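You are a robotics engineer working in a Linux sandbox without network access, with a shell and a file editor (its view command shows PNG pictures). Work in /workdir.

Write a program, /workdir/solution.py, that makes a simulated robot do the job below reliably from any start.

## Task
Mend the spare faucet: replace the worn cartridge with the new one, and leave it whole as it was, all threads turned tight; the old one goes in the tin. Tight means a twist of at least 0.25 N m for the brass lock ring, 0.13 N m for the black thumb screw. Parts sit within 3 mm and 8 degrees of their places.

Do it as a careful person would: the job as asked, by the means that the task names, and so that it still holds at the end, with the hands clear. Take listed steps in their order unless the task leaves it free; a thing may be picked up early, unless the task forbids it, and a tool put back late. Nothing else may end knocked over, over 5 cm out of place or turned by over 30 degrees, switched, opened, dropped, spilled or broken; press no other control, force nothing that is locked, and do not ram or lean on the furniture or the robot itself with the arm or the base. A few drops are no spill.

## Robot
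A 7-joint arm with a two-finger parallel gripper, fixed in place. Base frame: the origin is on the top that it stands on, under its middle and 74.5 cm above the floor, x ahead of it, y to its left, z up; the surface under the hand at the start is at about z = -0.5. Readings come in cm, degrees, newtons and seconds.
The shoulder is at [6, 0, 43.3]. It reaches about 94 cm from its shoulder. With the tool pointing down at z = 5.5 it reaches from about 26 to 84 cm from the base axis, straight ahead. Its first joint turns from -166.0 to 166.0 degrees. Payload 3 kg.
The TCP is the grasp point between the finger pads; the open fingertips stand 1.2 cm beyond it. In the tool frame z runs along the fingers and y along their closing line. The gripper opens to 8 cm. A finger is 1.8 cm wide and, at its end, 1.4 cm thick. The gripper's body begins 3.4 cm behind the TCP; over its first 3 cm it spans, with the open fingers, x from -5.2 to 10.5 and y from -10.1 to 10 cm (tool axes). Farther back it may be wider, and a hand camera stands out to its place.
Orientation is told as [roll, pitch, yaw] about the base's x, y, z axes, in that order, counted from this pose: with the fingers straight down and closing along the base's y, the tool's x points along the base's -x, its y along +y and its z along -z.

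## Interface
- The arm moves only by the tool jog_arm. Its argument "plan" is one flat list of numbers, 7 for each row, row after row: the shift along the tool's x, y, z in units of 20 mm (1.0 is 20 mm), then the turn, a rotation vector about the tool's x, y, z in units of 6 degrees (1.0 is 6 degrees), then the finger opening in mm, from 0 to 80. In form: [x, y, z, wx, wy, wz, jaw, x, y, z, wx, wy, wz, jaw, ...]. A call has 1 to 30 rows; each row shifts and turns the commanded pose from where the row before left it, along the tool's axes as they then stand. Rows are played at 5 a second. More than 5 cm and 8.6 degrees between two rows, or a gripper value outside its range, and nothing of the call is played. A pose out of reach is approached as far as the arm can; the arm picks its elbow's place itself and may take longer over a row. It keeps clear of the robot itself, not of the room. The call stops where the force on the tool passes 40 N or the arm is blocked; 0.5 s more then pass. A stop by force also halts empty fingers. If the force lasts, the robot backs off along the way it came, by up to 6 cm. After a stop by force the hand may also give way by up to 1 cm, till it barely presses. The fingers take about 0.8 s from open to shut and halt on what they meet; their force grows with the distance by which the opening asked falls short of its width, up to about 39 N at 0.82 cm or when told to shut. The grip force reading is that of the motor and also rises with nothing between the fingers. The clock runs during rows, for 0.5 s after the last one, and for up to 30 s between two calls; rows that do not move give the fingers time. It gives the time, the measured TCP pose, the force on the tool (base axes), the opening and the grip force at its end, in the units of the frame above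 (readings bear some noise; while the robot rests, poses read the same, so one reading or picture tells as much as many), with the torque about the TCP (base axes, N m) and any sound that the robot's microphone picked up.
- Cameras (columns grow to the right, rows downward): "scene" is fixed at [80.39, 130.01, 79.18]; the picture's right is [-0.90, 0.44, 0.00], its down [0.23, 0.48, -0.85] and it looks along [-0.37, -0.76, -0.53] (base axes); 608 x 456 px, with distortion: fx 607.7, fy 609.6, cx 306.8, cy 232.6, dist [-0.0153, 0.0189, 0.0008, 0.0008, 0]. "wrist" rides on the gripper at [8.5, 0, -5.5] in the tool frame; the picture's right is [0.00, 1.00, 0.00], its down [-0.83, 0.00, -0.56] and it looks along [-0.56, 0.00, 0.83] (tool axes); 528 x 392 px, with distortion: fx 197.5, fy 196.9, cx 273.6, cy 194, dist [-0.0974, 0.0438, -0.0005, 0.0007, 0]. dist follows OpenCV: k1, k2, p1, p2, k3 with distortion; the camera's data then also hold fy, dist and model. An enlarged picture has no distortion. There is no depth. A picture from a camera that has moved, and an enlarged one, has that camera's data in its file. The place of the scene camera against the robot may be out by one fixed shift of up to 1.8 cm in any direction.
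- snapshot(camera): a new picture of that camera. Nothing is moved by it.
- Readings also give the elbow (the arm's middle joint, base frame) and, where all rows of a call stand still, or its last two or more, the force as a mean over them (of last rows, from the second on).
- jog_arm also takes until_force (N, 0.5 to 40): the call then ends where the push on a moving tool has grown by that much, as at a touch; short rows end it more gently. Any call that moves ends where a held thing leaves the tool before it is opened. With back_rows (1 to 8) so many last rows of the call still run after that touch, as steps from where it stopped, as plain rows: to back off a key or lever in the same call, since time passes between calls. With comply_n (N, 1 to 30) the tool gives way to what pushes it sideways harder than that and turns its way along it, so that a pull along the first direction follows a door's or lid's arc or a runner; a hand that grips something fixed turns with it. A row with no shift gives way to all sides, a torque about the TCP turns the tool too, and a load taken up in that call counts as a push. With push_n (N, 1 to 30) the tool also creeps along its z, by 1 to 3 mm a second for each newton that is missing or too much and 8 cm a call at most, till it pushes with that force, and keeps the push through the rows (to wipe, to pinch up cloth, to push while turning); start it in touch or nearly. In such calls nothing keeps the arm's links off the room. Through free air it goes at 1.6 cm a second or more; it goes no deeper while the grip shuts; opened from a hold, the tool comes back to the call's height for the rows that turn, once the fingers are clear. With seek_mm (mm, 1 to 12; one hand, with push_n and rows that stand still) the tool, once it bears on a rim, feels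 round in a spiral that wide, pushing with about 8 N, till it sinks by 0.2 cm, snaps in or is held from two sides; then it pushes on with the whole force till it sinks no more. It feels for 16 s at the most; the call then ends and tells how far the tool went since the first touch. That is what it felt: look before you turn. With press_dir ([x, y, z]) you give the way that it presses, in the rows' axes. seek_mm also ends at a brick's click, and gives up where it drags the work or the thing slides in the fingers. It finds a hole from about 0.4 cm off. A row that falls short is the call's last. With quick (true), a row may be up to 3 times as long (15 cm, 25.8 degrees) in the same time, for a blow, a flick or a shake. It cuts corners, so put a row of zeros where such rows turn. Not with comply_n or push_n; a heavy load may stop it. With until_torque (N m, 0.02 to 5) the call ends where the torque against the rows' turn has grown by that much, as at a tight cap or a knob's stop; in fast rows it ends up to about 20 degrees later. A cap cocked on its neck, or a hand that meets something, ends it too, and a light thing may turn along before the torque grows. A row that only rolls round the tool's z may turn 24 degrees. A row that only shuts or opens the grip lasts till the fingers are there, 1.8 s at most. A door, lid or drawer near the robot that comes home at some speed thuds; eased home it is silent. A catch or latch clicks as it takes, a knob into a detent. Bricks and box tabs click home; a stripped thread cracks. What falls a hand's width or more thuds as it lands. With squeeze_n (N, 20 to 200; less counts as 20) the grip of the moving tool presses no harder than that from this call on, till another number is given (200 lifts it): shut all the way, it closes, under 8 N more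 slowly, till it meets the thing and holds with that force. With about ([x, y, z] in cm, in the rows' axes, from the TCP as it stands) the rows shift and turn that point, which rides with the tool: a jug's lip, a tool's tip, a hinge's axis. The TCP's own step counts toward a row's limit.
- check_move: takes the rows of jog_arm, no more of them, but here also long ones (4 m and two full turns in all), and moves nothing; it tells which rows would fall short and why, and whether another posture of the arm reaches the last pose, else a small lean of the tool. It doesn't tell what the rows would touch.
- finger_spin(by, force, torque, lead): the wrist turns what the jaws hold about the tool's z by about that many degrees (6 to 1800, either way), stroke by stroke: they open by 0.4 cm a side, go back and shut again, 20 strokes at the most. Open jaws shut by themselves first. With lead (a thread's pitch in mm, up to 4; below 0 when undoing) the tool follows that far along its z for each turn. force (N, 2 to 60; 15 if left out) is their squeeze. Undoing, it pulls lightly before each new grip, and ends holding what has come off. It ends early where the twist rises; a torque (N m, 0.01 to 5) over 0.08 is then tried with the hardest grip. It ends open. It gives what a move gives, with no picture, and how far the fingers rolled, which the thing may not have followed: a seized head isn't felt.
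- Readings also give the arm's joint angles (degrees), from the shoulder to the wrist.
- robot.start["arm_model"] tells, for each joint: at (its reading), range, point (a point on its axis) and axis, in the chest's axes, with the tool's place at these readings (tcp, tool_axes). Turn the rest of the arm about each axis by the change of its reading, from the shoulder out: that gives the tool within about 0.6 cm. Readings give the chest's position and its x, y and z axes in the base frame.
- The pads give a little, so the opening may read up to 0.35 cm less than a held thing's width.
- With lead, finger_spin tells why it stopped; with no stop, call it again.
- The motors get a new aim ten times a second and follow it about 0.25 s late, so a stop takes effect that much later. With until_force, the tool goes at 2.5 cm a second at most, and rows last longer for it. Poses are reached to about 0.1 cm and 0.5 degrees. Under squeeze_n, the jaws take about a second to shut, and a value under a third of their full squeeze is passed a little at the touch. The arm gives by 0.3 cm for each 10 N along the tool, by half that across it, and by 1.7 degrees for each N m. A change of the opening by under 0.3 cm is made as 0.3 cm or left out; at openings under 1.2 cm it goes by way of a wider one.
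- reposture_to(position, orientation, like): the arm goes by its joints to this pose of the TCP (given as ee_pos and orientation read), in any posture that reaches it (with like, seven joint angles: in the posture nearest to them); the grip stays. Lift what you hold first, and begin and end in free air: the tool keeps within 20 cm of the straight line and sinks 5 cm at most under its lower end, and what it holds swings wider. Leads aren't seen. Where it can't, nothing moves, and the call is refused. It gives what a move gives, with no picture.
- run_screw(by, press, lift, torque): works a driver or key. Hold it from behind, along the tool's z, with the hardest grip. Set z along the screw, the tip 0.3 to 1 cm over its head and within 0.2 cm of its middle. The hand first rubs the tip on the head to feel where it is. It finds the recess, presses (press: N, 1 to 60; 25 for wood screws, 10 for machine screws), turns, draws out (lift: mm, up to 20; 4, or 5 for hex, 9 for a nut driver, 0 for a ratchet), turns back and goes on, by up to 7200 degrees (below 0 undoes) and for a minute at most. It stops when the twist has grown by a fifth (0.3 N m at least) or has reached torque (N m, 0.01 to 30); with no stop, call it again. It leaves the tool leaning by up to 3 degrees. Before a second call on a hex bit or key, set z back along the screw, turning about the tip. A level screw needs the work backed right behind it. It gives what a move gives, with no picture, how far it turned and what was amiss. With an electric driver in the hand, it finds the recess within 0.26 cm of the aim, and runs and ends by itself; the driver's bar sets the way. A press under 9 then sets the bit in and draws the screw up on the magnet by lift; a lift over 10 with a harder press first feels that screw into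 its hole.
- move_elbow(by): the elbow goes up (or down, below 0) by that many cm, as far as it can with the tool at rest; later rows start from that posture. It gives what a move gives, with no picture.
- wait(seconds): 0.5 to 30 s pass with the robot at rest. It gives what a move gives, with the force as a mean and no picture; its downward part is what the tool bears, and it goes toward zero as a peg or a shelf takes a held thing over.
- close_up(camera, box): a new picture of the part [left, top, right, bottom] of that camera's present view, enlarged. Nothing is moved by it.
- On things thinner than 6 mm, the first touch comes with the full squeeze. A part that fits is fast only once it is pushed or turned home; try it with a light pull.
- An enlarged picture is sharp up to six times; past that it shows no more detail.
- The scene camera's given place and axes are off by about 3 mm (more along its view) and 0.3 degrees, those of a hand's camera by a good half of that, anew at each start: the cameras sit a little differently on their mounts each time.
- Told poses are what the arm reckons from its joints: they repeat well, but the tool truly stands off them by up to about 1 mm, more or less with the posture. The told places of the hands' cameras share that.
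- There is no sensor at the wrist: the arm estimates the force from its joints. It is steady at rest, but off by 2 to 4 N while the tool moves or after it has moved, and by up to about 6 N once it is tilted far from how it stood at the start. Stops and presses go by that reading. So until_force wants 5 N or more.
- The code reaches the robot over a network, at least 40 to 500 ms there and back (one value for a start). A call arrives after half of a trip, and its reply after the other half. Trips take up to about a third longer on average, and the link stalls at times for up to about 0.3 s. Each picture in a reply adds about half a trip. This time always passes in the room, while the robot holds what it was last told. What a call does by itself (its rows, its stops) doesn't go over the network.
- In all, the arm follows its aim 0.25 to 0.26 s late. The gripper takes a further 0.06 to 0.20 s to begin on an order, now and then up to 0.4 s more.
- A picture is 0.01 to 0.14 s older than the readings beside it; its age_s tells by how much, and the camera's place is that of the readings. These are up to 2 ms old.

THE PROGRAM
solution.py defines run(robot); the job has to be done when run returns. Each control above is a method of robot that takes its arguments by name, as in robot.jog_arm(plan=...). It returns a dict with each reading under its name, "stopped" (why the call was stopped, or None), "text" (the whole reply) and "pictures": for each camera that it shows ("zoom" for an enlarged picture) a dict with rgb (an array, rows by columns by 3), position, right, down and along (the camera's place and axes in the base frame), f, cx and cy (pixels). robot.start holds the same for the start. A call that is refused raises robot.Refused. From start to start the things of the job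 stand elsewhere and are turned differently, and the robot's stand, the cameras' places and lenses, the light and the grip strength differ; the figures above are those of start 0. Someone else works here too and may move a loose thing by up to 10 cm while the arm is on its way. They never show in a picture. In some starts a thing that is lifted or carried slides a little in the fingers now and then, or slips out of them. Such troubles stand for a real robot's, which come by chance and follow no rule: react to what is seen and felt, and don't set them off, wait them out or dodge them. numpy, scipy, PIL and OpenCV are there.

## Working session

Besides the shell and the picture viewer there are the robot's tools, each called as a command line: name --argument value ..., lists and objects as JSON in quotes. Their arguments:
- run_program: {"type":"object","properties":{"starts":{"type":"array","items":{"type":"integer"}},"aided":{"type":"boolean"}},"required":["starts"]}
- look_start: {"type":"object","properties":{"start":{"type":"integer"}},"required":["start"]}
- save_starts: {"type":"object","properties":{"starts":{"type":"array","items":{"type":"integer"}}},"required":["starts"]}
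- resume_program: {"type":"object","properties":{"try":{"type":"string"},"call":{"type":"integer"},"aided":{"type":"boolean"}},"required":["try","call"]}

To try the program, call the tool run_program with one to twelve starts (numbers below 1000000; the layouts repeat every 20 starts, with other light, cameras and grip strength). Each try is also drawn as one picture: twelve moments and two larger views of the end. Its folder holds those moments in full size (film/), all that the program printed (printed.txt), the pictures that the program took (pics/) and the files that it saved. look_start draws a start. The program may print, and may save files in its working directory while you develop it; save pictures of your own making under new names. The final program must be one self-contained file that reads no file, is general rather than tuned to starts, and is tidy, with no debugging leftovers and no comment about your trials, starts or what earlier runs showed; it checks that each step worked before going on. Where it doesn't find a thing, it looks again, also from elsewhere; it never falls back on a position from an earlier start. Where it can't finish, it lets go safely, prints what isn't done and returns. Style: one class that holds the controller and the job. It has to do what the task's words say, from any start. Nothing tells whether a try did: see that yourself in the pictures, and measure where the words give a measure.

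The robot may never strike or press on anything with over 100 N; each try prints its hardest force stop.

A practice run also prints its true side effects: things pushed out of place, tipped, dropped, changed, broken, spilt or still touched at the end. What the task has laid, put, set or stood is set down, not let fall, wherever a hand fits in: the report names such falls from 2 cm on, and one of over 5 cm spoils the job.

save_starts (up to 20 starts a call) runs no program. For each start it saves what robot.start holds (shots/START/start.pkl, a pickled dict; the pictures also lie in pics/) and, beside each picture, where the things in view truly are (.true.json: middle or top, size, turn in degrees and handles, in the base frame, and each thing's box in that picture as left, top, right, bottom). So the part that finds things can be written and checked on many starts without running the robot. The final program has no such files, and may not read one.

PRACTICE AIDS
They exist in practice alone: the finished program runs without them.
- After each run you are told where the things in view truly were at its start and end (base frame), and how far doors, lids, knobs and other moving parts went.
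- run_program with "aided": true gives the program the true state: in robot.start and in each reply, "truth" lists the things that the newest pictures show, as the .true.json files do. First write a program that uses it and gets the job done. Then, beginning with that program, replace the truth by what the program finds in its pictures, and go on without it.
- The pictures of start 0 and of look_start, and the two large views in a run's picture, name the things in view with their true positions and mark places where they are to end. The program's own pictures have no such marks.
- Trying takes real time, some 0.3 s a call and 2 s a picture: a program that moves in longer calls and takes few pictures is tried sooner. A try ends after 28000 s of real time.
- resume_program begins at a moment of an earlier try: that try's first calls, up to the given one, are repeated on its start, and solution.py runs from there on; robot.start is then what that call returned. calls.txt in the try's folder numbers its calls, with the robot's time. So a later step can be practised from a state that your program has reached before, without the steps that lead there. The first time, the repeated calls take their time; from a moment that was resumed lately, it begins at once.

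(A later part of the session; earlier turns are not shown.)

run_program --starts '[20,21,22,23,24,25,26,27,28,29,30,14]' --aided true

```text
start 20: the program ran to its end; ended at 915 s after 631 calls; force stops 0; side effects: none; picture: runs/028_start20/film.png
truly, at the start (base frame, cm): new cartridge middle [30.3, 18.6, 4.0], turned -57.0 degrees; tap lever middle [36.9, 33.5, 13.9], turned -138.0 degrees; chrome dome middle [39.1, 31.0, 10.9], turned -138.0 degrees; black thumb screw middle [39.1, 31.0, 14.4], turned -138.0 degrees; scrap top [48.4, 51.6, 0.9], turned -138.0 degrees; tap leaflet middle [51.2, 8.4, 13.4], turned -136.0 degrees; spare faucet middle [37.0, 33.4, 5.5], turned -138.0 degrees
truly, at the end (base frame, cm): tap lever middle [37.1, 33.4, 13.9], turned -145.0 degrees; chrome dome middle [39.0, 30.7, 10.9], turned -147.0 degrees; black thumb screw middle [39.0, 30.7, 14.4], turned -40.0 degrees; worn cartridge middle [48.3, 51.7, 4.5], turned 176.0 degrees; scrap top [48.5, 51.6, 0.9], turned -138.0 degrees; spare faucet middle [37.2, 33.3, 5.5], turned -146.0 degrees; tap parts board middle [35.6, 35.0, 0.0], turned -138.0 degrees; tap leaflet middle [51.2, 8.4, 13.4], turned -136.0 degrees; tin middle [48.5, 51.6, 1.8], turned -138.0 degrees
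The faucet is mended.

start 21: the program ran to its end; ended at 803 s after 551 calls; force stops 0; side effects: none; picture: runs/028_start21/film.png
truly, at the start (base frame, cm): new cartridge middle [21.2, 30.7, 3.5], turned -32.0 degrees; tap lever middle [21.1, 47.2, 13.1], turned -101.0 degrees; chrome dome middle [24.3, 46.5, 10.2], turned -101.0 degrees; black thumb screw middle [24.3, 46.5, 13.7], turned 116.0 degrees; scrap top [19.2, 69.1, 0.3], turned -101.0 degrees; spare faucet middle [21.2, 47.1, 4.9], turned -101.0 degrees; tap parts board middle [19.0, 47.6, -0.5], turned -101.0 degrees
truly, at the end (base frame, cm): tap lever middle [21.2, 47.7, 13.1], turned -111.0 degrees; chrome dome middle [24.2, 46.5, 10.2], turned -115.0 degrees; black thumb screw middle [24.2, 46.5, 13.6], turned 59.0 degrees; worn cartridge middle [19.2, 69.0, 3.8], turned -55.0 degrees; scrap top [19.2, 69.1, 0.3], turned -101.0 degrees; spare faucet middle [21.3, 47.7, 4.9], turned -112.0 degrees; tap parts board middle [19.0, 47.6, -0.5], turned -101.0 degrees; tap leaflet middle [46.1, 34.2, 13.0], turned -100.0 degrees; tin middle [19.2, 69.1, 1.1], turned -101.0 degrees
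The faucet is mended.

start 22: the program ran to its end; ended at 1143 s after 622 calls; force stops 0; side effects: none; picture: runs/028_start22/film.png
truly, at the start (base frame, cm): new cartridge middle [51.4, 17.2, 3.8], turned 82.0 degrees; tap lever middle [54.6, 31.7, 13.1], turned -141.0 degrees; chrome dome middle [56.6, 29.2, 10.3], turned -141.0 degrees; black thumb screw middle [56.6, 29.2, 13.6], turned -141.0 degrees; scrap top [67.6, 49.6, 0.8], turned -141.0 degrees; spare faucet middle [54.7, 31.6, 5.2], turned -141.0 degrees; tap parts board middle [53.4, 33.3, 0.0], turned -141.0 degrees
truly, at the end (base frame, cm): tap lever middle [54.5, 31.5, 13.1], turned -143.0 degrees; chrome dome middle [56.4, 28.9, 10.3], turned 172.0 degrees; black thumb screw middle [56.4, 28.9, 13.6], turned -32.0 degrees; worn cartridge middle [66.0, 48.4, 4.2], turned -96.0 degrees; scrap top [67.6, 49.7, 0.8], turned -141.0 degrees; spare faucet middle [54.8, 31.5, 5.2], turned -148.0 degrees; tap parts board middle [53.3, 33.3, 0.0], turned -141.0 degrees; tap leaflet middle [69.7, 10.3, 13.1], turned -140.0 degrees; tin middle [67.6, 49.7, 1.8], turned -141.0 degrees
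The faucet is mended.

start 23: the program ran to its end; ended at 381 s after 250 calls; force stops 0; side effects: none; picture: runs/028_start23/film.png
truly, at the start (base frame, cm): new cartridge middle [25.8, 16.5, 3.7], turned -78.0 degrees; tap lever middle [43.5, 32.7, 13.3], turned -141.0 degrees; chrome dome middle [45.5, 30.2, 10.4], turned -141.0 degrees; black thumb screw middle [45.5, 30.2, 13.8], turned -36.0 degrees; scrap top [55.4, 50.1, 0.7], turned -141.0 degrees; spare faucet middle [43.6, 32.6, 5.2], turned -141.0 degrees; tap parts board middle [42.2, 34.3, -0.2], turned -141.0 degrees; tin middle [55.4, 50.1, 1.6], turned -141.0 degrees
truly, at the end (base frame, cm): new cartridge middle [25.7, 16.5, 3.7], turned -78.0 degrees; tap lever middle [27.2, 31.1, 1.6], turned -141.0 degrees; brass lock ring middle [57.3, 38.7, 1.1], turned 97.0 degrees; chrome dome middle [35.6, 20.9, 1.6], turned -141.0 degrees; black thumb screw middle [29.3, 28.5, 2.1], turned 66.0 degrees; worn cartridge middle [55.4, 50.2, 4.1], turned -96.0 degrees; scrap top [55.4, 50.1, 0.7], turned -141.0 degrees; tin middle [55.4, 50.1, 1.6], turned -141.0 degrees; spare faucet middle [43.6, 32.6, 5.2], turned -142.0 degrees; tap parts board middle [42.2, 34.4, -0.2], turned -141.0 degrees
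Not done (no clear way within reach): fit the new cartridge; fit the lock ring; tighten the lock ring; fit the dome; fit the lever; fit the thumb screw; tighten the thumb screw

start 24: the program ran to its end; ended at 741 s after 416 calls; force stops 1, the hardest at 41 N; side effects: bt body was pushed out of place; picture: runs/028_start24/film.png
truly, at the start (base frame, cm): new cartridge middle [32.4, 30.0, 4.1], turned -84.0 degrees; tap lever middle [42.3, 45.1, 13.4], turned -128.0 degrees; chrome dome middle [44.8, 43.1, 10.7], turned -128.0 degrees; black thumb screw middle [44.8, 43.1, 14.1], turned -108.0 degrees; scrap top [50.3, 64.8, 1.1], turned -128.0 degrees; tap leaflet middle [64.8, 29.3, 13.9], turned -129.0 degrees; spare faucet middle [42.4, 45.0, 5.6], turned -128.0 degrees
truly, at the end (base frame, cm): new cartridge middle [45.0, 44.1, 10.2], turned 63.0 degrees; tap lever middle [25.9, 39.8, 2.0], turned -173.0 degrees; brass lock ring middle [45.0, 44.1, 10.3], turned -68.0 degrees; chrome dome middle [18.2, 32.9, 2.1], turned -128.0 degrees; black thumb screw middle [26.2, 36.7, 2.5], turned -133.0 degrees; worn cartridge middle [48.8, 63.0, 4.6], turned -83.0 degrees; scrap top [50.3, 64.8, 1.1], turned -128.0 degrees; spare faucet middle [47.7, 42.7, 5.6], turned 64.0 degrees; tap parts board middle [40.7, 46.3, 0.3], turned -128.0 degrees; tap leaflet middle [64.8, 29.3, 13.9], turned -129.0 degrees; tin middle [50.3, 64.8, 2.0], turned -128.0 degrees
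Not done (stopped in row 12: the held thing left the tool; the commanded pose is now the measured one): tighten the lock ring; fit the dome; fit the lever; fit the thumb screw; tighten the thumb screw

start 25: the program ran to its end; ended at 262 s after 148 calls; force stops 0; side effects: none; picture: runs/028_start25/film.png
truly, at the start (base frame, cm): new cartridge middle [28.8, 1.2, 3.9], turned -175.0 degrees; tap lever middle [51.8, 4.6, 13.8], turned -176.0 degrees; chrome dome middle [52.0, 1.2, 10.9], turned -176.0 degrees; black thumb screw middle [52.0, 1.2, 14.5], turned 177.0 degrees; scrap top [71.6, 11.8, 0.6], turned -176.0 degrees; tap leaflet middle [55.1, -26.1, 13.3], turned -165.0 degrees; spare faucet middle [51.8, 4.5, 5.4], turned -176.0 degrees; tap parts board middle [51.6, 6.6, -0.2], turned -176.0 degrees
truly, at the end (base frame, cm): new cartridge middle [28.7, 1.2, 3.9], turned -175.0 degrees; tap lever middle [38.1, 13.2, 1.7], turned -177.0 degrees; brass lock ring middle [52.0, 1.2, 10.5], turned -176.0 degrees; chrome dome middle [67.0, 1.5, 1.7], turned 94.0 degrees; black thumb screw middle [38.3, 9.8, 2.2], turned -166.0 degrees; scrap top [71.6, 11.8, 0.6], turned -176.0 degrees; spare faucet middle [51.8, 4.5, 5.4], turned -176.0 degrees; tin middle [71.6, 11.8, 1.5], turned -176.0 degrees; tap parts board middle [51.6, 6.6, -0.2], turned -176.0 degrees; tap leaflet middle [55.1, -26.1, 13.3], turned -165.0 degrees
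Not done (no clear way within reach): take off the lock ring; put the worn cartridge in the tin; fit the new cartridge; fit the lock ring; tighten the lock ring; fit the dome; fit the lever; fit the thumb screw; tighten the thumb screw

start 26: the program ran to its end; ended at 849 s after 547 calls; force stops 0; side effects: none; picture: runs/028_start26/film.png
truly, at the start (base frame, cm): new cartridge middle [30.3, 30.7, 3.3], turned 91.0 degrees; tap lever middle [35.4, 40.3, 12.5], turned -125.0 degrees; chrome dome middle [38.0, 38.4, 9.8], turned -125.0 degrees; black thumb screw middle [38.0, 38.4, 13.2], turned 169.0 degrees; scrap top [42.5, 60.8, 0.3], turned -125.0 degrees; spare faucet middle [35.6, 40.2, 4.7], turned -125.0 degrees; tap parts board middle [33.7, 41.5, -0.5], turned -125.0 degrees; tap leaflet middle [57.7, 21.1, 11.8], turned -127.0 degrees; tin middle [42.5, 60.8, 1.2], turned -125.0 degrees
truly, at the end (base frame, cm): tap lever middle [35.7, 40.6, 12.6], turned -134.0 degrees; chrome dome middle [38.0, 38.4, 9.8], turned 85.0 degrees; black thumb screw middle [38.0, 38.4, 13.1], turned 20.0 degrees; worn cartridge middle [42.5, 61.0, 3.7], turned -80.0 degrees; scrap top [42.5, 60.8, 0.3], turned -125.0 degrees; spare faucet middle [35.9, 40.5, 4.7], turned -135.0 degrees; tap parts board middle [33.7, 41.5, -0.5], turned -125.0 degrees; tap leaflet middle [57.7, 21.1, 11.8], turned -127.0 degrees; tin middle [42.5, 60.8, 1.2], turned -125.0 degrees
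The faucet is mended.

start 27: the program ran to its end; ended at 788 s after 540 calls; force stops 0; side effects: none; picture: runs/028_start27/film.png
truly, at the start (base frame, cm): new cartridge middle [42.2, 12.8, 4.3], turned 106.0 degrees; tap lever middle [50.6, 25.5, 13.9], turned -143.0 degrees; chrome dome middle [52.6, 22.9, 11.1], turned -143.0 degrees; black thumb screw middle [52.6, 22.9, 14.6], turned 8.0 degrees; scrap top [63.1, 42.0, 1.2], turned -143.0 degrees
truly, at the end (base frame, cm): tap lever middle [50.8, 25.4, 14.0], turned -147.0 degrees; chrome dome middle [52.5, 22.7, 11.1], turned 111.0 degrees; black thumb screw middle [52.5, 22.7, 14.5], turned -76.0 degrees; worn cartridge middle [63.1, 42.0, 4.7], turned -99.0 degrees; scrap top [63.1, 42.0, 1.2], turned -143.0 degrees; spare faucet middle [50.9, 25.3, 5.8], turned -149.0 degrees; tap parts board middle [49.4, 27.1, 0.3], turned -143.0 degrees; tap leaflet middle [67.6, 2.3, 13.1], turned -155.0 degrees; tin middle [63.1, 42.0, 2.0], turned -143.0 degrees
The faucet is mended.

start 28: the program ran to its end; ended at 391 s after 239 calls; force stops 1, the hardest at 96 N; side effects: none; picture: runs/028_start28/film.png
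truly, at the start (base frame, cm): new cartridge middle [33.9, 27.0, 4.3], turned 116.0 degrees; tap lever middle [48.2, 40.5, 14.2], turned -139.0 degrees; chrome dome middle [50.4, 38.0, 11.2], turned -139.0 degrees; black thumb screw middle [50.4, 38.0, 14.7], turned -139.0 degrees; scrap top [59.7, 58.5, 1.1], turned -139.0 degrees; tap leaflet middle [65.3, 21.0, 12.9], turned -139.0 degrees; spare faucet middle [48.3, 40.4, 5.8], turned -139.0 degrees; tap parts board middle [46.9, 42.1, 0.2], turned -139.0 degrees
truly, at the end (base frame, cm): new cartridge middle [34.0, 27.1, 4.3], turned 110.0 degrees; tap lever middle [33.9, 38.2, 2.1], turned 178.0 degrees; brass lock ring middle [23.7, 34.1, 1.6], turned -9.0 degrees; chrome dome middle [36.0, 20.8, 2.1], turned 107.0 degrees; black thumb screw middle [33.7, 34.9, 2.6], turned 57.0 degrees; worn cartridge middle [58.1, 57.3, 4.7], turned -94.0 degrees; scrap top [59.7, 58.5, 1.1], turned -139.0 degrees; tin middle [59.7, 58.5, 2.1], turned -139.0 degrees; spare faucet middle [48.5, 40.1, 5.8], turned -139.0 degrees; tap parts board middle [46.9, 42.1, 0.2], turned -139.0 degrees; tap leaflet middle [65.3, 21.0, 12.9], turned -139.0 degrees
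Not done (no clear way within reach): fit the new cartridge; fit the lock ring; tighten the lock ring; fit the dome; fit the lever; fit the thumb screw; tighten the thumb screw

start 29: the program ran to its end; ended at 411 s after 253 calls; force stops 0; side effects: none; picture: runs/028_start29/film.png
truly, at the start (base frame, cm): new cartridge middle [28.6, -1.7, 3.9], turned 163.0 degrees; tap lever middle [46.3, 8.6, 13.2], turned -169.0 degrees; chrome dome middle [46.8, 5.5, 10.3], turned -169.0 degrees; black thumb screw middle [46.8, 5.5, 13.7], turned -169.0 degrees; scrap top [65.0, 17.8, 0.8], turned -169.0 degrees; spare faucet middle [46.3, 8.4, 5.3], turned -169.0 degrees; tap parts board middle [45.9, 10.5, 0.0], turned -169.0 degrees
truly, at the end (base frame, cm): new cartridge middle [28.6, -1.7, 3.9], turned 163.0 degrees; tap lever middle [64.0, 8.2, 1.8], turned 101.0 degrees; brass lock ring middle [52.7, 20.3, 1.3], turned -44.0 degrees; chrome dome middle [35.2, 17.1, 1.8], turned 145.0 degrees; black thumb screw middle [61.0, 7.6, 2.3], turned 60.0 degrees; worn cartridge middle [64.8, 17.8, 4.2], turned -124.0 degrees; scrap top [65.0, 17.9, 0.8], turned -169.0 degrees; tin middle [65.0, 17.9, 1.7], turned -169.0 degrees; spare faucet middle [46.3, 8.4, 5.3], turned -170.0 degrees; tap parts board middle [45.9, 10.5, 0.0], turned -169.0 degrees; tap leaflet middle [47.9, -19.5, 13.0], turned -172.0 degrees
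Not done (no clear way within reach): fit the new cartridge; fit the lock ring; tighten the lock ring; fit the dome; fit the lever; fit the thumb screw; tighten the thumb screw

start 30: the program ran to its end; ended at 1047 s after 586 calls; force stops 0; side effects: none; picture: runs/028_start30/film.png
truly, at the start (base frame, cm): new cartridge middle [10.9, 34.8, 3.6], turned -148.0 degrees; tap lever middle [8.9, 48.4, 13.5], turned -102.0 degrees; chrome dome middle [12.2, 47.7, 10.6], turned -102.0 degrees; black thumb screw middle [12.2, 47.7, 14.2], turned -110.0 degrees; scrap top [7.5, 70.6, 0.4], turned -102.0 degrees; spare faucet middle [9.1, 48.3, 5.1], turned -102.0 degrees; tap parts board middle [6.9, 48.8, -0.5], turned -102.0 degrees; tin middle [7.5, 70.6, 1.3], turned -102.0 degrees; tap leaflet middle [32.6, 36.4, 12.5], turned -104.0 degrees
truly, at the end (base frame, cm): tap lever middle [9.2, 48.7, 13.6], turned -109.0 degrees; chrome dome middle [12.4, 47.5, 10.6], turned -127.0 degrees; black thumb screw middle [12.4, 47.5, 14.2], turned -108.0 degrees; worn cartridge middle [7.5, 70.6, 4.0], turned -146.0 degrees; scrap top [7.5, 70.6, 0.4], turned -102.0 degrees; spare faucet middle [9.3, 48.5, 5.1], turned -108.0 degrees; tap parts board middle [7.0, 48.8, -0.5], turned -102.0 degrees; tap leaflet middle [32.6, 36.4, 12.5], turned -104.0 degrees; tin middle [7.5, 70.6, 1.3], turned -102.0 degrees
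The faucet is mended.

start 14: the program ran to its end; ended at 840 s after 551 calls; force stops 0; side effects: none; picture: runs/028_start14/film.png
truly, at the start (base frame, cm): new cartridge middle [46.0, 16.6, 3.7], turned -3.0 degrees; tap lever middle [54.0, 21.9, 13.1], turned -145.0 degrees; chrome dome middle [55.9, 19.3, 10.3], turned -145.0 degrees; black thumb screw middle [55.9, 19.3, 13.8], turned 174.0 degrees; scrap top [68.2, 39.0, 0.6], turned -145.0 degrees; spare faucet middle [54.1, 21.8, 5.2], turned -145.0 degrees; tap parts board middle [52.9, 23.5, -0.2], turned -145.0 degrees; tin middle [68.2, 39.0, 1.5], turned -145.0 degrees; tap leaflet middle [69.1, -2.4, 13.7], turned -154.0 degrees
truly, at the end (base frame, cm): tap lever middle [53.9, 21.8, 13.2], turned -148.0 degrees; chrome dome middle [55.7, 19.1, 10.3], turned -150.0 degrees; black thumb screw middle [55.7, 19.1, 13.7], turned -21.0 degrees; worn cartridge middle [68.2, 39.0, 4.1], turned -99.0 degrees; scrap top [68.2, 39.0, 0.6], turned -145.0 degrees; spare faucet middle [54.1, 21.7, 5.2], turned -150.0 degrees; tap parts board middle [52.8, 23.5, -0.2], turned -145.0 degrees; tap leaflet middle [69.1, -2.4, 13.7], turned -154.0 degrees; tin middle [68.2, 39.0, 1.5], turned -145.0 degrees
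The faucet is mended.
```

```bash
cd /workdir && cut -c1-210 runs/028_start21/log.txt
```

```text
0 0s ==== survey elbow []
10 15s board [19.23 47.4 ] 168.69 [29.52 61.68] [19.  47.6 -0.5] -101.0 [62.9, 29.7, 0.9]
14 21s see #6 faucet lost 0.625 err [ 0.12 -0.22 -0.28] tilt 0.0/0 yaw 0.0  1.6s
17 26s see #7 faucet room 0.638 err [ 0.3  -0.08 -0.07] tilt 0.1/0 yaw -0.1  1.2s
20 32s elbow [19.01, 12.29, 70.62] [16.71, 13.29, 71.11] [-0.01  0.    0.  ] [38.2, 17.9, 28.1, 136.9, -17.9, 28.5, -157.2]
21 33s see #8 faucet room 0.67 err [ 0.21  0.21 -0.01] tilt 0.1/0 yaw -0.1  1.3s
24 38s see #9 faucet room 0.633 err [ 0.22 -0.15 -0.14] tilt 0.2/0 yaw -0.4  1.2s
27 43s see #10 faucet room 0.614 err [-0.14 -0.3   0.04] tilt 0.1/0 yaw 0.4  1.4s
30 48s see #11 faucet room 0.629 err [-0.13  0.11 -0.22] tilt 0.1/0 yaw -0.2  1.2s
33 52s see #12 faucet room 0.613 err [-0.23  0.08 -0.18] tilt 0.2/0 yaw -0.4  1.2s
39 68s PRESS lever -0.008 2
39 68s CAL 0.995 floor -0.056 [-0.1, 9.9] err [-0.01 -0.02  0.01] tilt 0.0/0 [-0.06  0.18  0.13] [-0.17  0.02  0.07]
42 71s tin #13 True ('err [ 0.08 -0.22  0.09] tilt 0.0/None yaw -1.5', array([9.06, 9.33])) [9.6, 8.9]
46 74s MISS #15 new lost 0.0 err [-0.03  0.07 -0.02] tilt 0.0/0 yaw 2.6  0.8s
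47 74s MISS #16 new lost 0.128 err [-6.25 22.42 -1.92] tilt 90.0/0 yaw 1.4  0.8s
51 80s see #18 new lost 0.723 err [ 0.01  0.09 -0.02] tilt 0.0/0 yaw -1.1  0.8s
51 80s ==== remove lever elbow [-1.  9.  9.]
55 86s see #19 faucet room 0.632 err [0.02 0.   0.02] tilt 0.0/0 yaw -0.4  1.1s
59 92s   stroke screw 1.991 44.1 [-0.01  0.03  0.03] [0.4, 1.4, -1.3] 116.0 -101.0
66 104s   stroke screw 2.011 16.9 [-0.03  0.03  0.02] [-0.2, -0.7, 0.2] -24.0 -101.0
73 115s   stroke screw 2.031 17.2 [-0.02  0.03  0.07] [2.2, -1.2, 0.7] -165.0 -101.0
80 126s   stroke screw 2.031 17.3 [-0.05  0.03  0.03] [4.4, 0.3, -0.3] 55.0 -101.0
88 138s   stroke screw 2.031 17.5 [-0.05  0.05  0.02] [0.3, -0.7, -0.8] -84.0 -101.0
96 151s   stroke screw 2.031 17.1 [-0.02  0.05  0.04] [-0.8, 1.2, 0.4] 135.0 -101.0
104 163s   stroke screw 2.031 16.7 [-0.02  0.01  0.01] [1.2, -1.1, -0.1] -5.0 -101.0
114 176s elbow [18.1, 14.19, 70.09] [14.3, 15.92, 70.6] [ 0.02  0.03 -0.03] [58.2, 18.7, 9.4, 137.0, -7.3, 24.8, -95.4]
114 178s approach 18 wrist 55 lean 0 gap [1.65] at [-5.12 -0.09] r 50 0.0s
115 178s see #20 faucet room 0.617 err [0.05 0.01 0.02] tilt 0.0/0 yaw -0.5  1.1s
118 183s grip lever 3.619 44.2 [ 0.02  0.01 -0.03] [0.0, -1.2, -0.5] -101.0 -101.0
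121 188s see #21 lever hand 0.46 err [ 0.12 -0.1   0.02] tilt 3.5/4 yaw 0.4 chg [ 0.02  0.03 -0.04] [ 0.   3.5 -0.9] 0.5s
123 193s approach 155 wrist -3 lean 3 gap [1.74] at [ 5.22 14.14] r 35 0.2s
124 193s see #22 lever hand 0.551 err [-0.04 -0.11  0.07] tilt 0.3/0 yaw 0.1 chg [ 0.02 -0.01 -0.03] [-0.1 -0.3  0. ] 0.5s
127 197s release lever room dz 0.058 [-0.5, -0.4, 1.0] tilt 0
131 200s see #23 lever room 0.649 err [ 0.04 -0.07 -0.01] tilt 0.0/0 yaw -1.1  0.6s
131 200s ==== remove dome elbow [-4.  9.  8.]
134 206s approach 162 wrist -5 lean 0 gap [0.6] at [-5.15 -0.09] r 50 0.1s
135 206s see #24 faucet room 0.683 err [ 0.09 -0.01  0.01] tilt 0.0/0 yaw -0.9  1.1s
138 212s grip dome 5.107 44.3 [0.01 0.04 0.05] [-1.9, -2.7, 1.5] -101.0 -101.0
139 212s heard pop
141 218s see #25 dome hand 0.508 err [-0.02 -0.11 -0.09] tilt 0.5/0 chg [-0.03 -0.01  0.05] [-0.1 -0.4  0. ] 0.5s
143 223s approach 216 wrist -65 lean 0 gap [1.75] at [ 9.26 -9.81] r 59 0.2s
144 223s see #26 dome hand 0.537 err [-0.05 -0.05 -0.06] tilt 0.3/0 chg [-0.02  0.   -0.02] [ 0.2 -0.2 -0. ] 0.5s
147 227s release dome room dz -0.007 [-0.2, 1.2, 1.8] tilt 0
151 230s see #27 dome room 0.658 err [-0.07 -0.07  0.02] tilt 0.0/0  0.5s
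151 230s ==== remove ring elbow [ 5. 13. 13.]
155 236s see #28 faucet room 0.669 err [-0.01 -0.01  0.01] tilt 0.0/0 yaw -0.4  0.9s
159 242s   stroke ring 4.504 43.5 [-0.02  0.05  0.01] [-0.9, 0.8, 1.1] 122.0 -101.0
166 254s   stroke ring 4.544 17.3 [-0.02  0.06  0.04] [0.9, -0.8, -0.3] -17.0 -101.0
173 265s   stroke ring 4.544 17.0 [-0.01  0.05  0.04] [3.3, 2.2, -0.8] -157.0 -101.0
180 276s   stroke ring 4.504 17.2 [-0.01  0.06  0.04] [1.3, -2.3, -1.1] 62.0 -101.0
188 289s   stroke ring 4.504 17.5 [-0.04  0.04 -0.02] [1.4, 1.2, -1.0] -78.0 -101.0
197 304s approach 162 wrist -5 lean 0 gap [1.13] at [-5.09 -0.07] r 50 0.1s
198 304s see #29 faucet room 0.654 err [ 0.04 -0.04  0.  ] tilt 0.0/0 yaw -1.0  0.8s
201 310s grip ring 4.444 44.0 [ 0.03 -0.02  0.01] [0.1, 1.0, 1.0] 143.0 -101.0
204 315s see #30 ring hand 0.68 err [-0.07 -0.01 -0.15] tilt 0.2/0 chg [-0.07 -0.04  0.18] [ 0.2 -0.   0. ] 0.3s
206 321s approach 112 wrist -95 lean 0 gap [1.42] at [ -6.65 -13.82] r 64 0.1s
207 321s see #31 ring hand 0.655 err [-0.08  0.   -0.1 ] tilt 0.2/0 chg [ 0.02  0.01 -0.02] [-0.1 -0.  -0. ] 0.3s
210 325s release ring room dz -0.097 [1.5, -1.7, -0.3] tilt 0
214 328s see #32 ring room 0.658 err [-0.1  -0.02 -0.01] tilt 0.0/0  0.4s
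214 328s ==== discard worn elbow [-5. 13.  5.]
217 333s approach 36 wrist -35 lean 0 gap [2.9] at [-5.15 -0.02] r 50 0.0s
218 333s see #33 faucet room 0.685 err [ 0.03 -0.03  0.  ] tilt 0.0/0 yaw -0.8  0.9s
221 339s grip worn 0.925 43.8 [-0.04 -0.01 -0.05] [-0.4, -0.5, 0.0] -101.0 -101.0
226 350s tin #34 True ('err [ 0.03 -0.21  0.09] tilt 0.0/None yaw 0.7', array([9.44, 9.97])) [9.6, 8.9]
227 350s see #35 worn hand 0.736 err [-0.02 -0.03 -0.12] tilt 0.6/0 yaw -0.9 chg [-0.07  0.01  0.07] [0.  0.5 0. ] 0.4s
229 353s approach 40 wrist 1 lean 0 gap [5.99] at [  4.18 -21.06] r 70 0.1s
230 353s see #36 worn hand 0.713 err [-0.01 -0.02 -0.15] tilt 0.3/0 yaw -0.5 chg [-0.02  0.01  0.03] [0.  0.3 0. ] 0.4s
231 353s tin #37 True ('err [ 0.03 -0.21  0.09] tilt 0.0/None yaw 0.7', array([8.99, 9.7 ])) [9.6, 8.9]
234 359s release worn room dz -0.183 [-0.5, -1.4, 1.3] tilt 1
238 362s see #38 worn room 0.654 err [-0.01 -0.13  0.07] tilt 0.0/0 yaw 0.8  0.4s
238 362s ==== fit new elbow [3. 5. 5.]
241 369s approach 36 wrist 38 lean 0 gap [1.37] at [-5.19 15.9 ] r 34 0.1s
242 369s see #39 new room 0.692 err [ 0.09 -0.05 -0.03] tilt 0.0/0 yaw 1.0  0.4s
245 373s grip new 0.925 44.0 [ 0.07 -0.05  0.01] [0.2, -0.8, 1.6] -32.0 -102.0
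247 374s see #40 new hand 0.664 err [ 0.04 -0.03 -0.14] tilt 0.7/0 yaw 1.0 chg [-0.07  0.02  0.14] [-0.4  0.6 -0. ] 0.4s
249 379s approach 4 wrist -35 lean 1 gap [6.33] at [-5.15  0.1 ] r 50 0.1s
250 379s see #41 faucet room 0.659 err [ 0.04 -0.05  0.01] tilt 0.0/0 yaw -0.2  0.7s
251 379s see #42 new hand 0.644 err [-0.03 -0.06 -0.15] tilt 0.6/1 yaw 0.2 chg [-0.03 -0.03 -0.01] [0.4 0.3 0. ] 0.4s
252 381s   steer True h 4.774 off [-0.02  0.02] [-0.5, 0.3, 0.0] tilt 1
253 381s see #43 new hand 0.65 err [-0.01  0.01 -0.2 ] tilt 0.3/1 yaw 0.8 chg [-0.01 -0.    0.01] [0.  0.2 0. ] 0.4s
254 382s   steer True h 3.829 off [ 0.05 -0.04] [0.8, -1.7, 0.0] tilt 1
255 383s   steer True h 3.53 off [0.07 0.01] [0.8, -2.4, -2.1] tilt 1
256 385s   steer False h 2.89 off [0.03 0.01] [-1.8, -1.7, -0.5] tilt 1
257 385s STOP stopped in row 3: it sank and bears again, or is held from two sides; the commanded pose is now the  [-0.05, 0.22, -2.94]
257 397s release new faucet dz -0.052 [1.3, 0.8, -0.3] tilt 2
263 403s approach 4 wrist -36 lean 0 gap [1.55] at [-5.25 -0.02] r 50 0.0s
266 409s PRESS new -0.037 1
266 409s ==== fit ring elbow [0. 5. 1.]
270 414s elbow [22.98, 25.31, 55.02] [20.5, 26.5, 55.61] [-0.07  0.04  0.01] [58.5, 53.4, 10.6, 99.9, -17.8, 28.2, -38.2]
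270 415s approach 162 wrist 5 lean 0 gap [0.72] at [ -6.68 -13.86] r 64 0.1s
271 415s see #44 ring room 0.567 err [-0.02 -0.09 -0.02] tilt 0.0/0  0.4s
274 420s grip ring 4.504 44.4 [ 0.05 -0.07  0.07] [0.9, -0.2, -1.0] 54.0 -102.0
276 422s see #45 ring hand 0.664 err [ 0.02 -0.1  -0.12] tilt 0.5/0 chg [-0.03  0.01  0.1 ] [ 0.1 -0.5  0. ] 0.4s
278 426s approach 18 wrist -5 lean 0 gap [0.68] at [-5.29  0.04] r 50 0.1s
279 426s see #46 faucet room 0.616 err [ 0.08 -0.04  0.01] tilt 0.0/0 yaw -0.2  0.9s
280 426s see #47 ring hand 0.654 err [ 0.04 -0.07 -0.18] tilt 0.5/0 chg [-0.05 -0.02  0.06] [0.2 0.5 0. ] 0.3s
281 428s   steer True h 5.081 off [-0.07 -0.02] [1.4, 1.5, 0.2] tilt 0
282 428s see #48 ring hand 0.663 err [-0.05 -0.01 -0.1 ] tilt 0.3/0 chg [ 0.    0.   -0.05] [ 0.1 -0.   0. ] 0.3s
283 431s   steer True h 1.876 off [0.06 0.03] [-0.7, -1.1, -1.1] tilt 0
284 432s   steer True h 1.495 off [ 0.01 -0.01] [0.5, -1.0, -1.4] tilt 0
285 434s   steer False h 0.345 off [-0.05  0.01] [-0.2, 0.6, -2.6] tilt 0
285 434s release ring faucet dz 0.345 [-0.2, 0.6, -2.6] tilt 0
288 437s ==== tighten ring elbow [-3.  1.  1.]
292 443s elbow [22.41, 14.2, 67.7] [14.5, 17.9, 69.2] [ 0.04 -0.03 -0.04] [62.7, 22.8, 4.9, 136.7, -5.3, 20.3, -151.1]
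293 444s see #49 faucet room 0.622 err [ 0.02 -0.02  0.  ] tilt 0.0/0 yaw 0.8  0.8s
297 451s   stroke ring 4.504 17.7 [ 0.   -0.01  0.01] [1.6, -1.3, 0.4] 43.0 -102.0
304 463s   stroke ring 4.484 17.4 [ 0.07  0.02 -0.08] [1.0, -0.1, 1.0] -176.0 -102.0
311 474s   stroke ring 4.544 16.8 [ 0.06  0.02 -0.06] [1.6, -0.4, -0.6] -37.0 -102.0
318 486s   stroke ring 4.544 18.1 [ 0.03  0.   -0.08] [0.6, -1.7, -1.2] 103.0 -102.0
325 498s   stroke ring 4.544 17.7 [ 0.01  0.02 -0.06] [1.4, -1.0, -1.6] -117.0 -102.0
332 509s   stroke ring 4.484 17.7 [ 0.01  0.   -0.08] [2.5, -2.3, -1.7] 23.0 -102.0
339 520s   stroke ring 4.544 17.1 [ 0.04  0.05 -0.07] [0.5, 0.1, 0.1] -50.0 -105.0
352 533s   twist 0.143
356 537s   stroke ring 4.444 44.4 [ 0.01  0.21 -0.13] [-4.2, -1.4, 0.8] -58.0 -111.0
358 538s   twist 0.84 0.593
363 543s   stroke ring 4.464 44.4 [-0.    0.2  -0.08] [-4.6, -1.1, 0.6] -60.0 -112.0
365 545s   twist 0.66 0.593
371 551s elbow [7.11, 19.91, 69.21] [10.01, 18.9, 69.61] [ 0.02 -0.01 -0.01] [84.1, 21.9, -13.8, 136.6, 13.6, 22.5, -49.9]
371 552s approach 18 wrist -5 lean 0 gap [2.16] at [-5.22 -0.1 ] r 50 0.0s
374 558s PRESS ring -0.09 0
374 558s ==== fit dome elbow [-5. 17.  9.]
377 563s approach 162 wrist -65 lean 0 gap [1.78] at [ 9.3 -9.8] r 59 0.1s
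378 563s see #50 dome room 0.705 err [-0.05 -0.06  0.01] tilt 0.0/0  0.5s
381 568s grip dome 5.107 44.1 [-0.05 -0.07  0.04] [1.1, 0.3, -2.1] -146.0 -112.0
383 569s see #51 dome hand 0.554 err [-0.09 -0.05 -0.05] tilt 0.6/0 chg [-0.    0.01  0.04] [ 0.1 -0.6  0. ] 0.5s
385 574s approach 18 wrist -5 lean 1 gap [0.6] at [-5.21 -0.15] r 50 0.1s
386 574s see #52 faucet room 0.599 err [ 0.02 -0.13  0.  ] tilt 0.0/0 yaw 0.1  1.0s
387 574s see #53 dome hand 0.507 err [-0.   -0.02 -0.06] tilt 0.3/1 chg [-0.03 -0.02  0.03] [-0.2  0.3 -0. ] 0.5s
388 576s   steer True h 5.263 off [0.01 0.03] [0.6, 1.4, 0.2] tilt 0
389 576s see #54 dome hand 0.488 err [ 0.01 -0.08 -0.04] tilt 0.1/0 chg [ 0.02  0.   -0.01] [ 0.2  0.  -0. ] 0.5s
390 579s   steer True h 2.491 off [0.04 0.04] [0.1, -0.4, 0.9] tilt 0
391 580s   steer True h 2.301 off [-0.06 -0.04] [1.1, -2.1, 0.3] tilt 0
392 584s   steer False h 0.051 off [-0.  0.] [2.1, 0.9, 1.0] tilt 0
392 584s release dome faucet dz 0.051 [2.1, 0.9, 1.0] tilt 0
398 590s approach 18 wrist 4 lean 0 gap [2.98] at [-5.07  0.  ] r 50 0.0s
400 592s heard snap
401 596s PRESS dome -0.045 0
401 596s ==== fit lever elbow [ 2. 17.  2.]
404 602s approach 18 wrist -3 lean 0 gap [1.95] at [ 5.16 14.09] r 35 0.0s
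405 602s see #55 lever room 0.648 err [ 0.04 -0.08 -0.01] tilt 0.0/0 yaw -1.1  0.5s
408 606s grip lever 3.619 44.0 [ 0.04 -0.02  0.02] [1.4, -1.6, -0.1] -146.0 -112.0
410 608s see #56 lever hand 0.507 err [ 0.04 -0.17  0.04] tilt 0.3/0 yaw 0.3 chg [ 0.03 -0.01 -0.01] [ 0.2 -0.1 -1.4] 0.5s
413 612s see #57 faucet room 0.672 err [ 0.02 -0.08 -0.  ] tilt 0.0/0 yaw 0.4  0.9s
414 612s see #58 lever hand 0.464 err [ 0.12 -0.11 -0.03] tilt 0.8/0 yaw 0.2 chg [ 0.03  0.02 -0.01] [ 0.   0.8 -0. ] 0.5s
415 615s   steer True h 2.403 off [0.01 0.  ] [-0.2, 0.0, -2.7] tilt 0
416 615s see #59 lever hand 0.464 err [ 0.06 -0.12  0.01] tilt 0.6/0 yaw 0.3 chg [-0.02  0.02 -0.  ] [-0.1  0.2 -0. ] 0.5s
417 616s   steer True h 1.997 off [-0.07 -0.05] [0.3, 0.2, -1.4] tilt 1
418 617s   steer True h 1.737 off [0.1  0.06] [-0.2, 0.7, -1.6] tilt 1
419 619s   steer False h 1.327 off [0.05 0.04] [1.9, 0.1, -1.5] tilt 1
420 619s STOP stopped in row 3: it sank and bears again, or is held from two sides; the commanded pose is now the  [0.04, -0.08, 0.0]
420 626s release lever faucet dz 0.027 [0.5, 0.7, -0.4] tilt 0
429 638s PRESS lever 0.01 4
429 638s ==== fit screw elbow [-0.  5. -0.]
432 642s approach 18 wrist 5 lean 0 gap [4.6] at [-5.06 -0.07] r 50 0.0s
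435 647s PRESS screw 0.366 0
435 647s ==== tighten screw elbow [-0.  1.  1.]
439 652s see #60 faucet room 0.593 err [ 0.01 -0.07 -0.  ] tilt 0.0/0 yaw 0.3  1.2s
443 660s   stroke screw 2.031 16.7 [ 0.02 -0.01  0.03] [1.4, 0.9, 0.7] -153.0 -112.0
450 672s   stroke screw 2.011 17.0 [-0.03 -0.03  0.07] [0.3, -0.3, -2.1] -13.0 -112.0
457 684s   stroke screw 2.011 21.7 [-0.04  0.01  0.06] [0.8, -1.1, 1.2] 126.0 -112.0
464 696s   stroke screw 2.011 16.6 [ 0.01 -0.01  0.04] [1.0, 0.4, -0.6] -94.0 -112.0
471 707s   stroke screw 2.031 17.9 [-0.04 -0.02  0.02] [3.0, -0.3, -0.9] 46.0 -112.0
478 718s   stroke screw 2.031 17.2 [-0.04 -0.02  0.02] [0.7, -0.3, -1.7] -175.0 -112.0
485 730s   stroke screw 2.031 16.8 [-0.03 -0.02  0.04] [0.0, 0.3, 1.3] -36.0 -112.0
492 742s   stroke screw 2.051 17.1 [-0.   -0.01  0.05] [-1.6, 0.0, -1.4] 104.0 -112.0
499 753s   stroke screw 1.991 21.4 [ 0.02 -0.02  0.06] [1.5, -1.6, 0.7] 75.0 -112.0
512 765s   twist 0.177
516 769s   stroke screw 1.991 43.7 [ 0.   -0.02  0.02] [2.4, -1.2, -0.3] 72.0 -112.0
526 776s   twist 0.58 0.527
531 781s   stroke screw 1.97 44.0 [ 0.03 -0.01 -0.01] [2.9, 0.6, -0.2] 63.0 -112.0
541 789s   twist 0.412 0.527
546 796s approach 18 wrist 5 lean 0 gap [4.6] at [-5.05 -0.07] r 50 0.0s
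549 801s PRESS screw 0.028 0
549 801s ==== get_clear elbow [-3.  9.  3.]
551 803s END {'new': (0.03, 0), 'ring': (0.01, 0), 'dome': (0.01, 0), 'lever': (0.03, 0), 'screw': (-0.09, 0)} lever yaw 1.0 new yaw 1.0 worn [ 0.  -0.1  3.5] faucet -11.0
```

```bash
cd /workdir && for s in 28; do echo "#### $s"; sed -n '/==== fit new/,$p' runs/028_start$s/log.txt | cut -c1-260 | head -24; done;  for s in 23 29; do echo "#### $s"; sed -n '/==== fit new/,$p' runs/028_start$s/log.txt | cut -c1-260 | head -8; done; echo; sed -n '/==== remove ring/,$p' runs/028_start25/log.txt | cut -c1-260 | head -5
```

```text
#### 28
224 376s ==== fit new elbow [-3.  6.  1.]
225 377s !! SETBACK no clear way within reach ['fit', 'take', 'reach', 'approach', 'approach'] [38.7, 68.4, 15.7, 56.6, -16.6, 56.9, -32.5]
228 381s !! SETBACK no clear way within reach ['fit', 'take', 'reach', 'approach', 'approach'] [37.9, 61.6, 16.5, 60.3, -15.9, 60.2, -32.4]
231 384s !! SETBACK no clear way within reach ['fit', 'take', 'reach', 'approach', 'approach'] [37.4, 56.5, 17.3, 60.7, -15.1, 65.0, -32.7]
234 386s !! SETBACK no clear way within reach ['fit', 'take', 'reach', 'approach', 'approach'] [37.4, 56.3, 17.3, 60.6, -15.1, 65.2, -32.7]
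237 389s !! SETBACK no clear way within reach ['fit', 'take', 'reach', 'approach', 'approach'] [37.4, 56.3, 17.3, 60.6, -15.1, 65.2, -32.7]
237 389s ==== get_clear elbow [1. 1. 1.]
239 391s END {'new': (-6.32, 0), 'ring': (-9.32, 0), 'dome': (-9.11, 180), 'lever': (-12.16, 0), 'screw': (-12.21, 0)} lever yaw 317.0 new yaw -21.0 worn [-1.6 -1.2  3.6] faucet 0.0
#### 23
235 367s ==== fit new elbow [-5.  0. -0.]
236 369s !! SETBACK no clear way within reach ['fit', 'take', 'reach', 'approach', 'approach'] [32.1, 54.0, 15.7, 86.2, -18.7, 42.1, -28.0]
239 372s !! SETBACK no clear way within reach ['fit', 'take', 'reach', 'approach', 'approach'] [30.9, 47.2, 17.4, 88.8, -17.3, 46.3, -28.7]
242 374s !! SETBACK no clear way within reach ['fit', 'take', 'reach', 'approach', 'approach'] [29.8, 41.4, 19.0, 89.4, -15.6, 51.5, -29.5]
245 377s !! SETBACK no clear way within reach ['fit', 'take', 'reach', 'approach', 'approach'] [29.7, 40.8, 19.1, 89.4, -15.4, 52.2, -29.7]
248 379s !! SETBACK no clear way within reach ['fit', 'take', 'reach', 'approach', 'approach'] [29.7, 40.8, 19.1, 89.4, -15.4, 52.2, -29.7]
248 379s ==== get_clear elbow [-1. -0. -1.]
250 381s END {'new': (-6.0, 0), 'ring': (-8.85, 0), 'dome': (-8.66, 0), 'lever': (-11.55, 0), 'screw': (-11.56, 0)} lever yaw 1.0 new yaw -26.0 worn [0.  0.1 3.4] faucet -1.0
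#### 29
238 396s ==== fit new elbow [3. 8. 8.]
239 398s !! SETBACK no clear way within reach ['fit', 'take', 'reach', 'approach', 'approach'] [27.0, 40.9, -9.8, 110.7, 13.9, 29.1, -48.1]
242 401s !! SETBACK no clear way within reach ['fit', 'take', 'reach', 'approach', 'approach'] [28.1, 33.3, -11.3, 112.9, 11.5, 34.5, -46.5]
245 404s !! SETBACK no clear way within reach ['fit', 'take', 'reach', 'approach', 'approach'] [28.9, 26.4, -12.5, 113.5, 9.0, 40.7, -44.7]
248 407s !! SETBACK no clear way within reach ['fit', 'take', 'reach', 'approach', 'approach'] [29.0, 25.4, -12.7, 113.4, 8.6, 41.7, -44.5]
251 409s !! SETBACK no clear way within reach ['fit', 'take', 'reach', 'approach', 'approach'] [29.0, 25.4, -12.7, 113.4, 8.6, 41.7, -44.5]
251 409s ==== get_clear elbow [7. 8. 7.]
253 411s END {'new': (-5.84, 0), 'ring': (-8.61, 0), 'dome': (-8.42, 0), 'lever': (-11.24, 0), 'screw': (-11.23, 0)} lever yaw 271.0 new yaw -27.0 worn [-0.2 -0.1  3.4] faucet -1.0

133 244s ==== remove ring elbow [-6.  7.  7.]
134 246s !! SETBACK no clear way within reach ['remove', 'take', 'unscrew', 'hover_thread', 'reach', 'approach', 'approach'] [18.4, 47.8, -14.1, 114.8, 9.6, 9.7, 36.8]
137 250s !! SETBACK no clear way within reach ['remove', 'take', 'unscrew', 'hover_thread', 'reach', 'approach', 'approach'] [20.8, 39.3, -17.0, 118.9, 8.4, 14.4, 37.0]
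140 254s !! SETBACK no clear way within reach ['remove', 'take', 'unscrew', 'hover_thread', 'reach', 'approach', 'approach'] [23.8, 31.1, -20.5, 121.4, 6.1, 20.1, 37.9]
143 257s !! SETBACK no clear way within reach ['remove', 'take', 'unscrew', 'hover_thread', 'reach', 'approach', 'approach'] [26.3, 24.0, -23.7, 122.2, 2.9, 26.3, 39.3]
```

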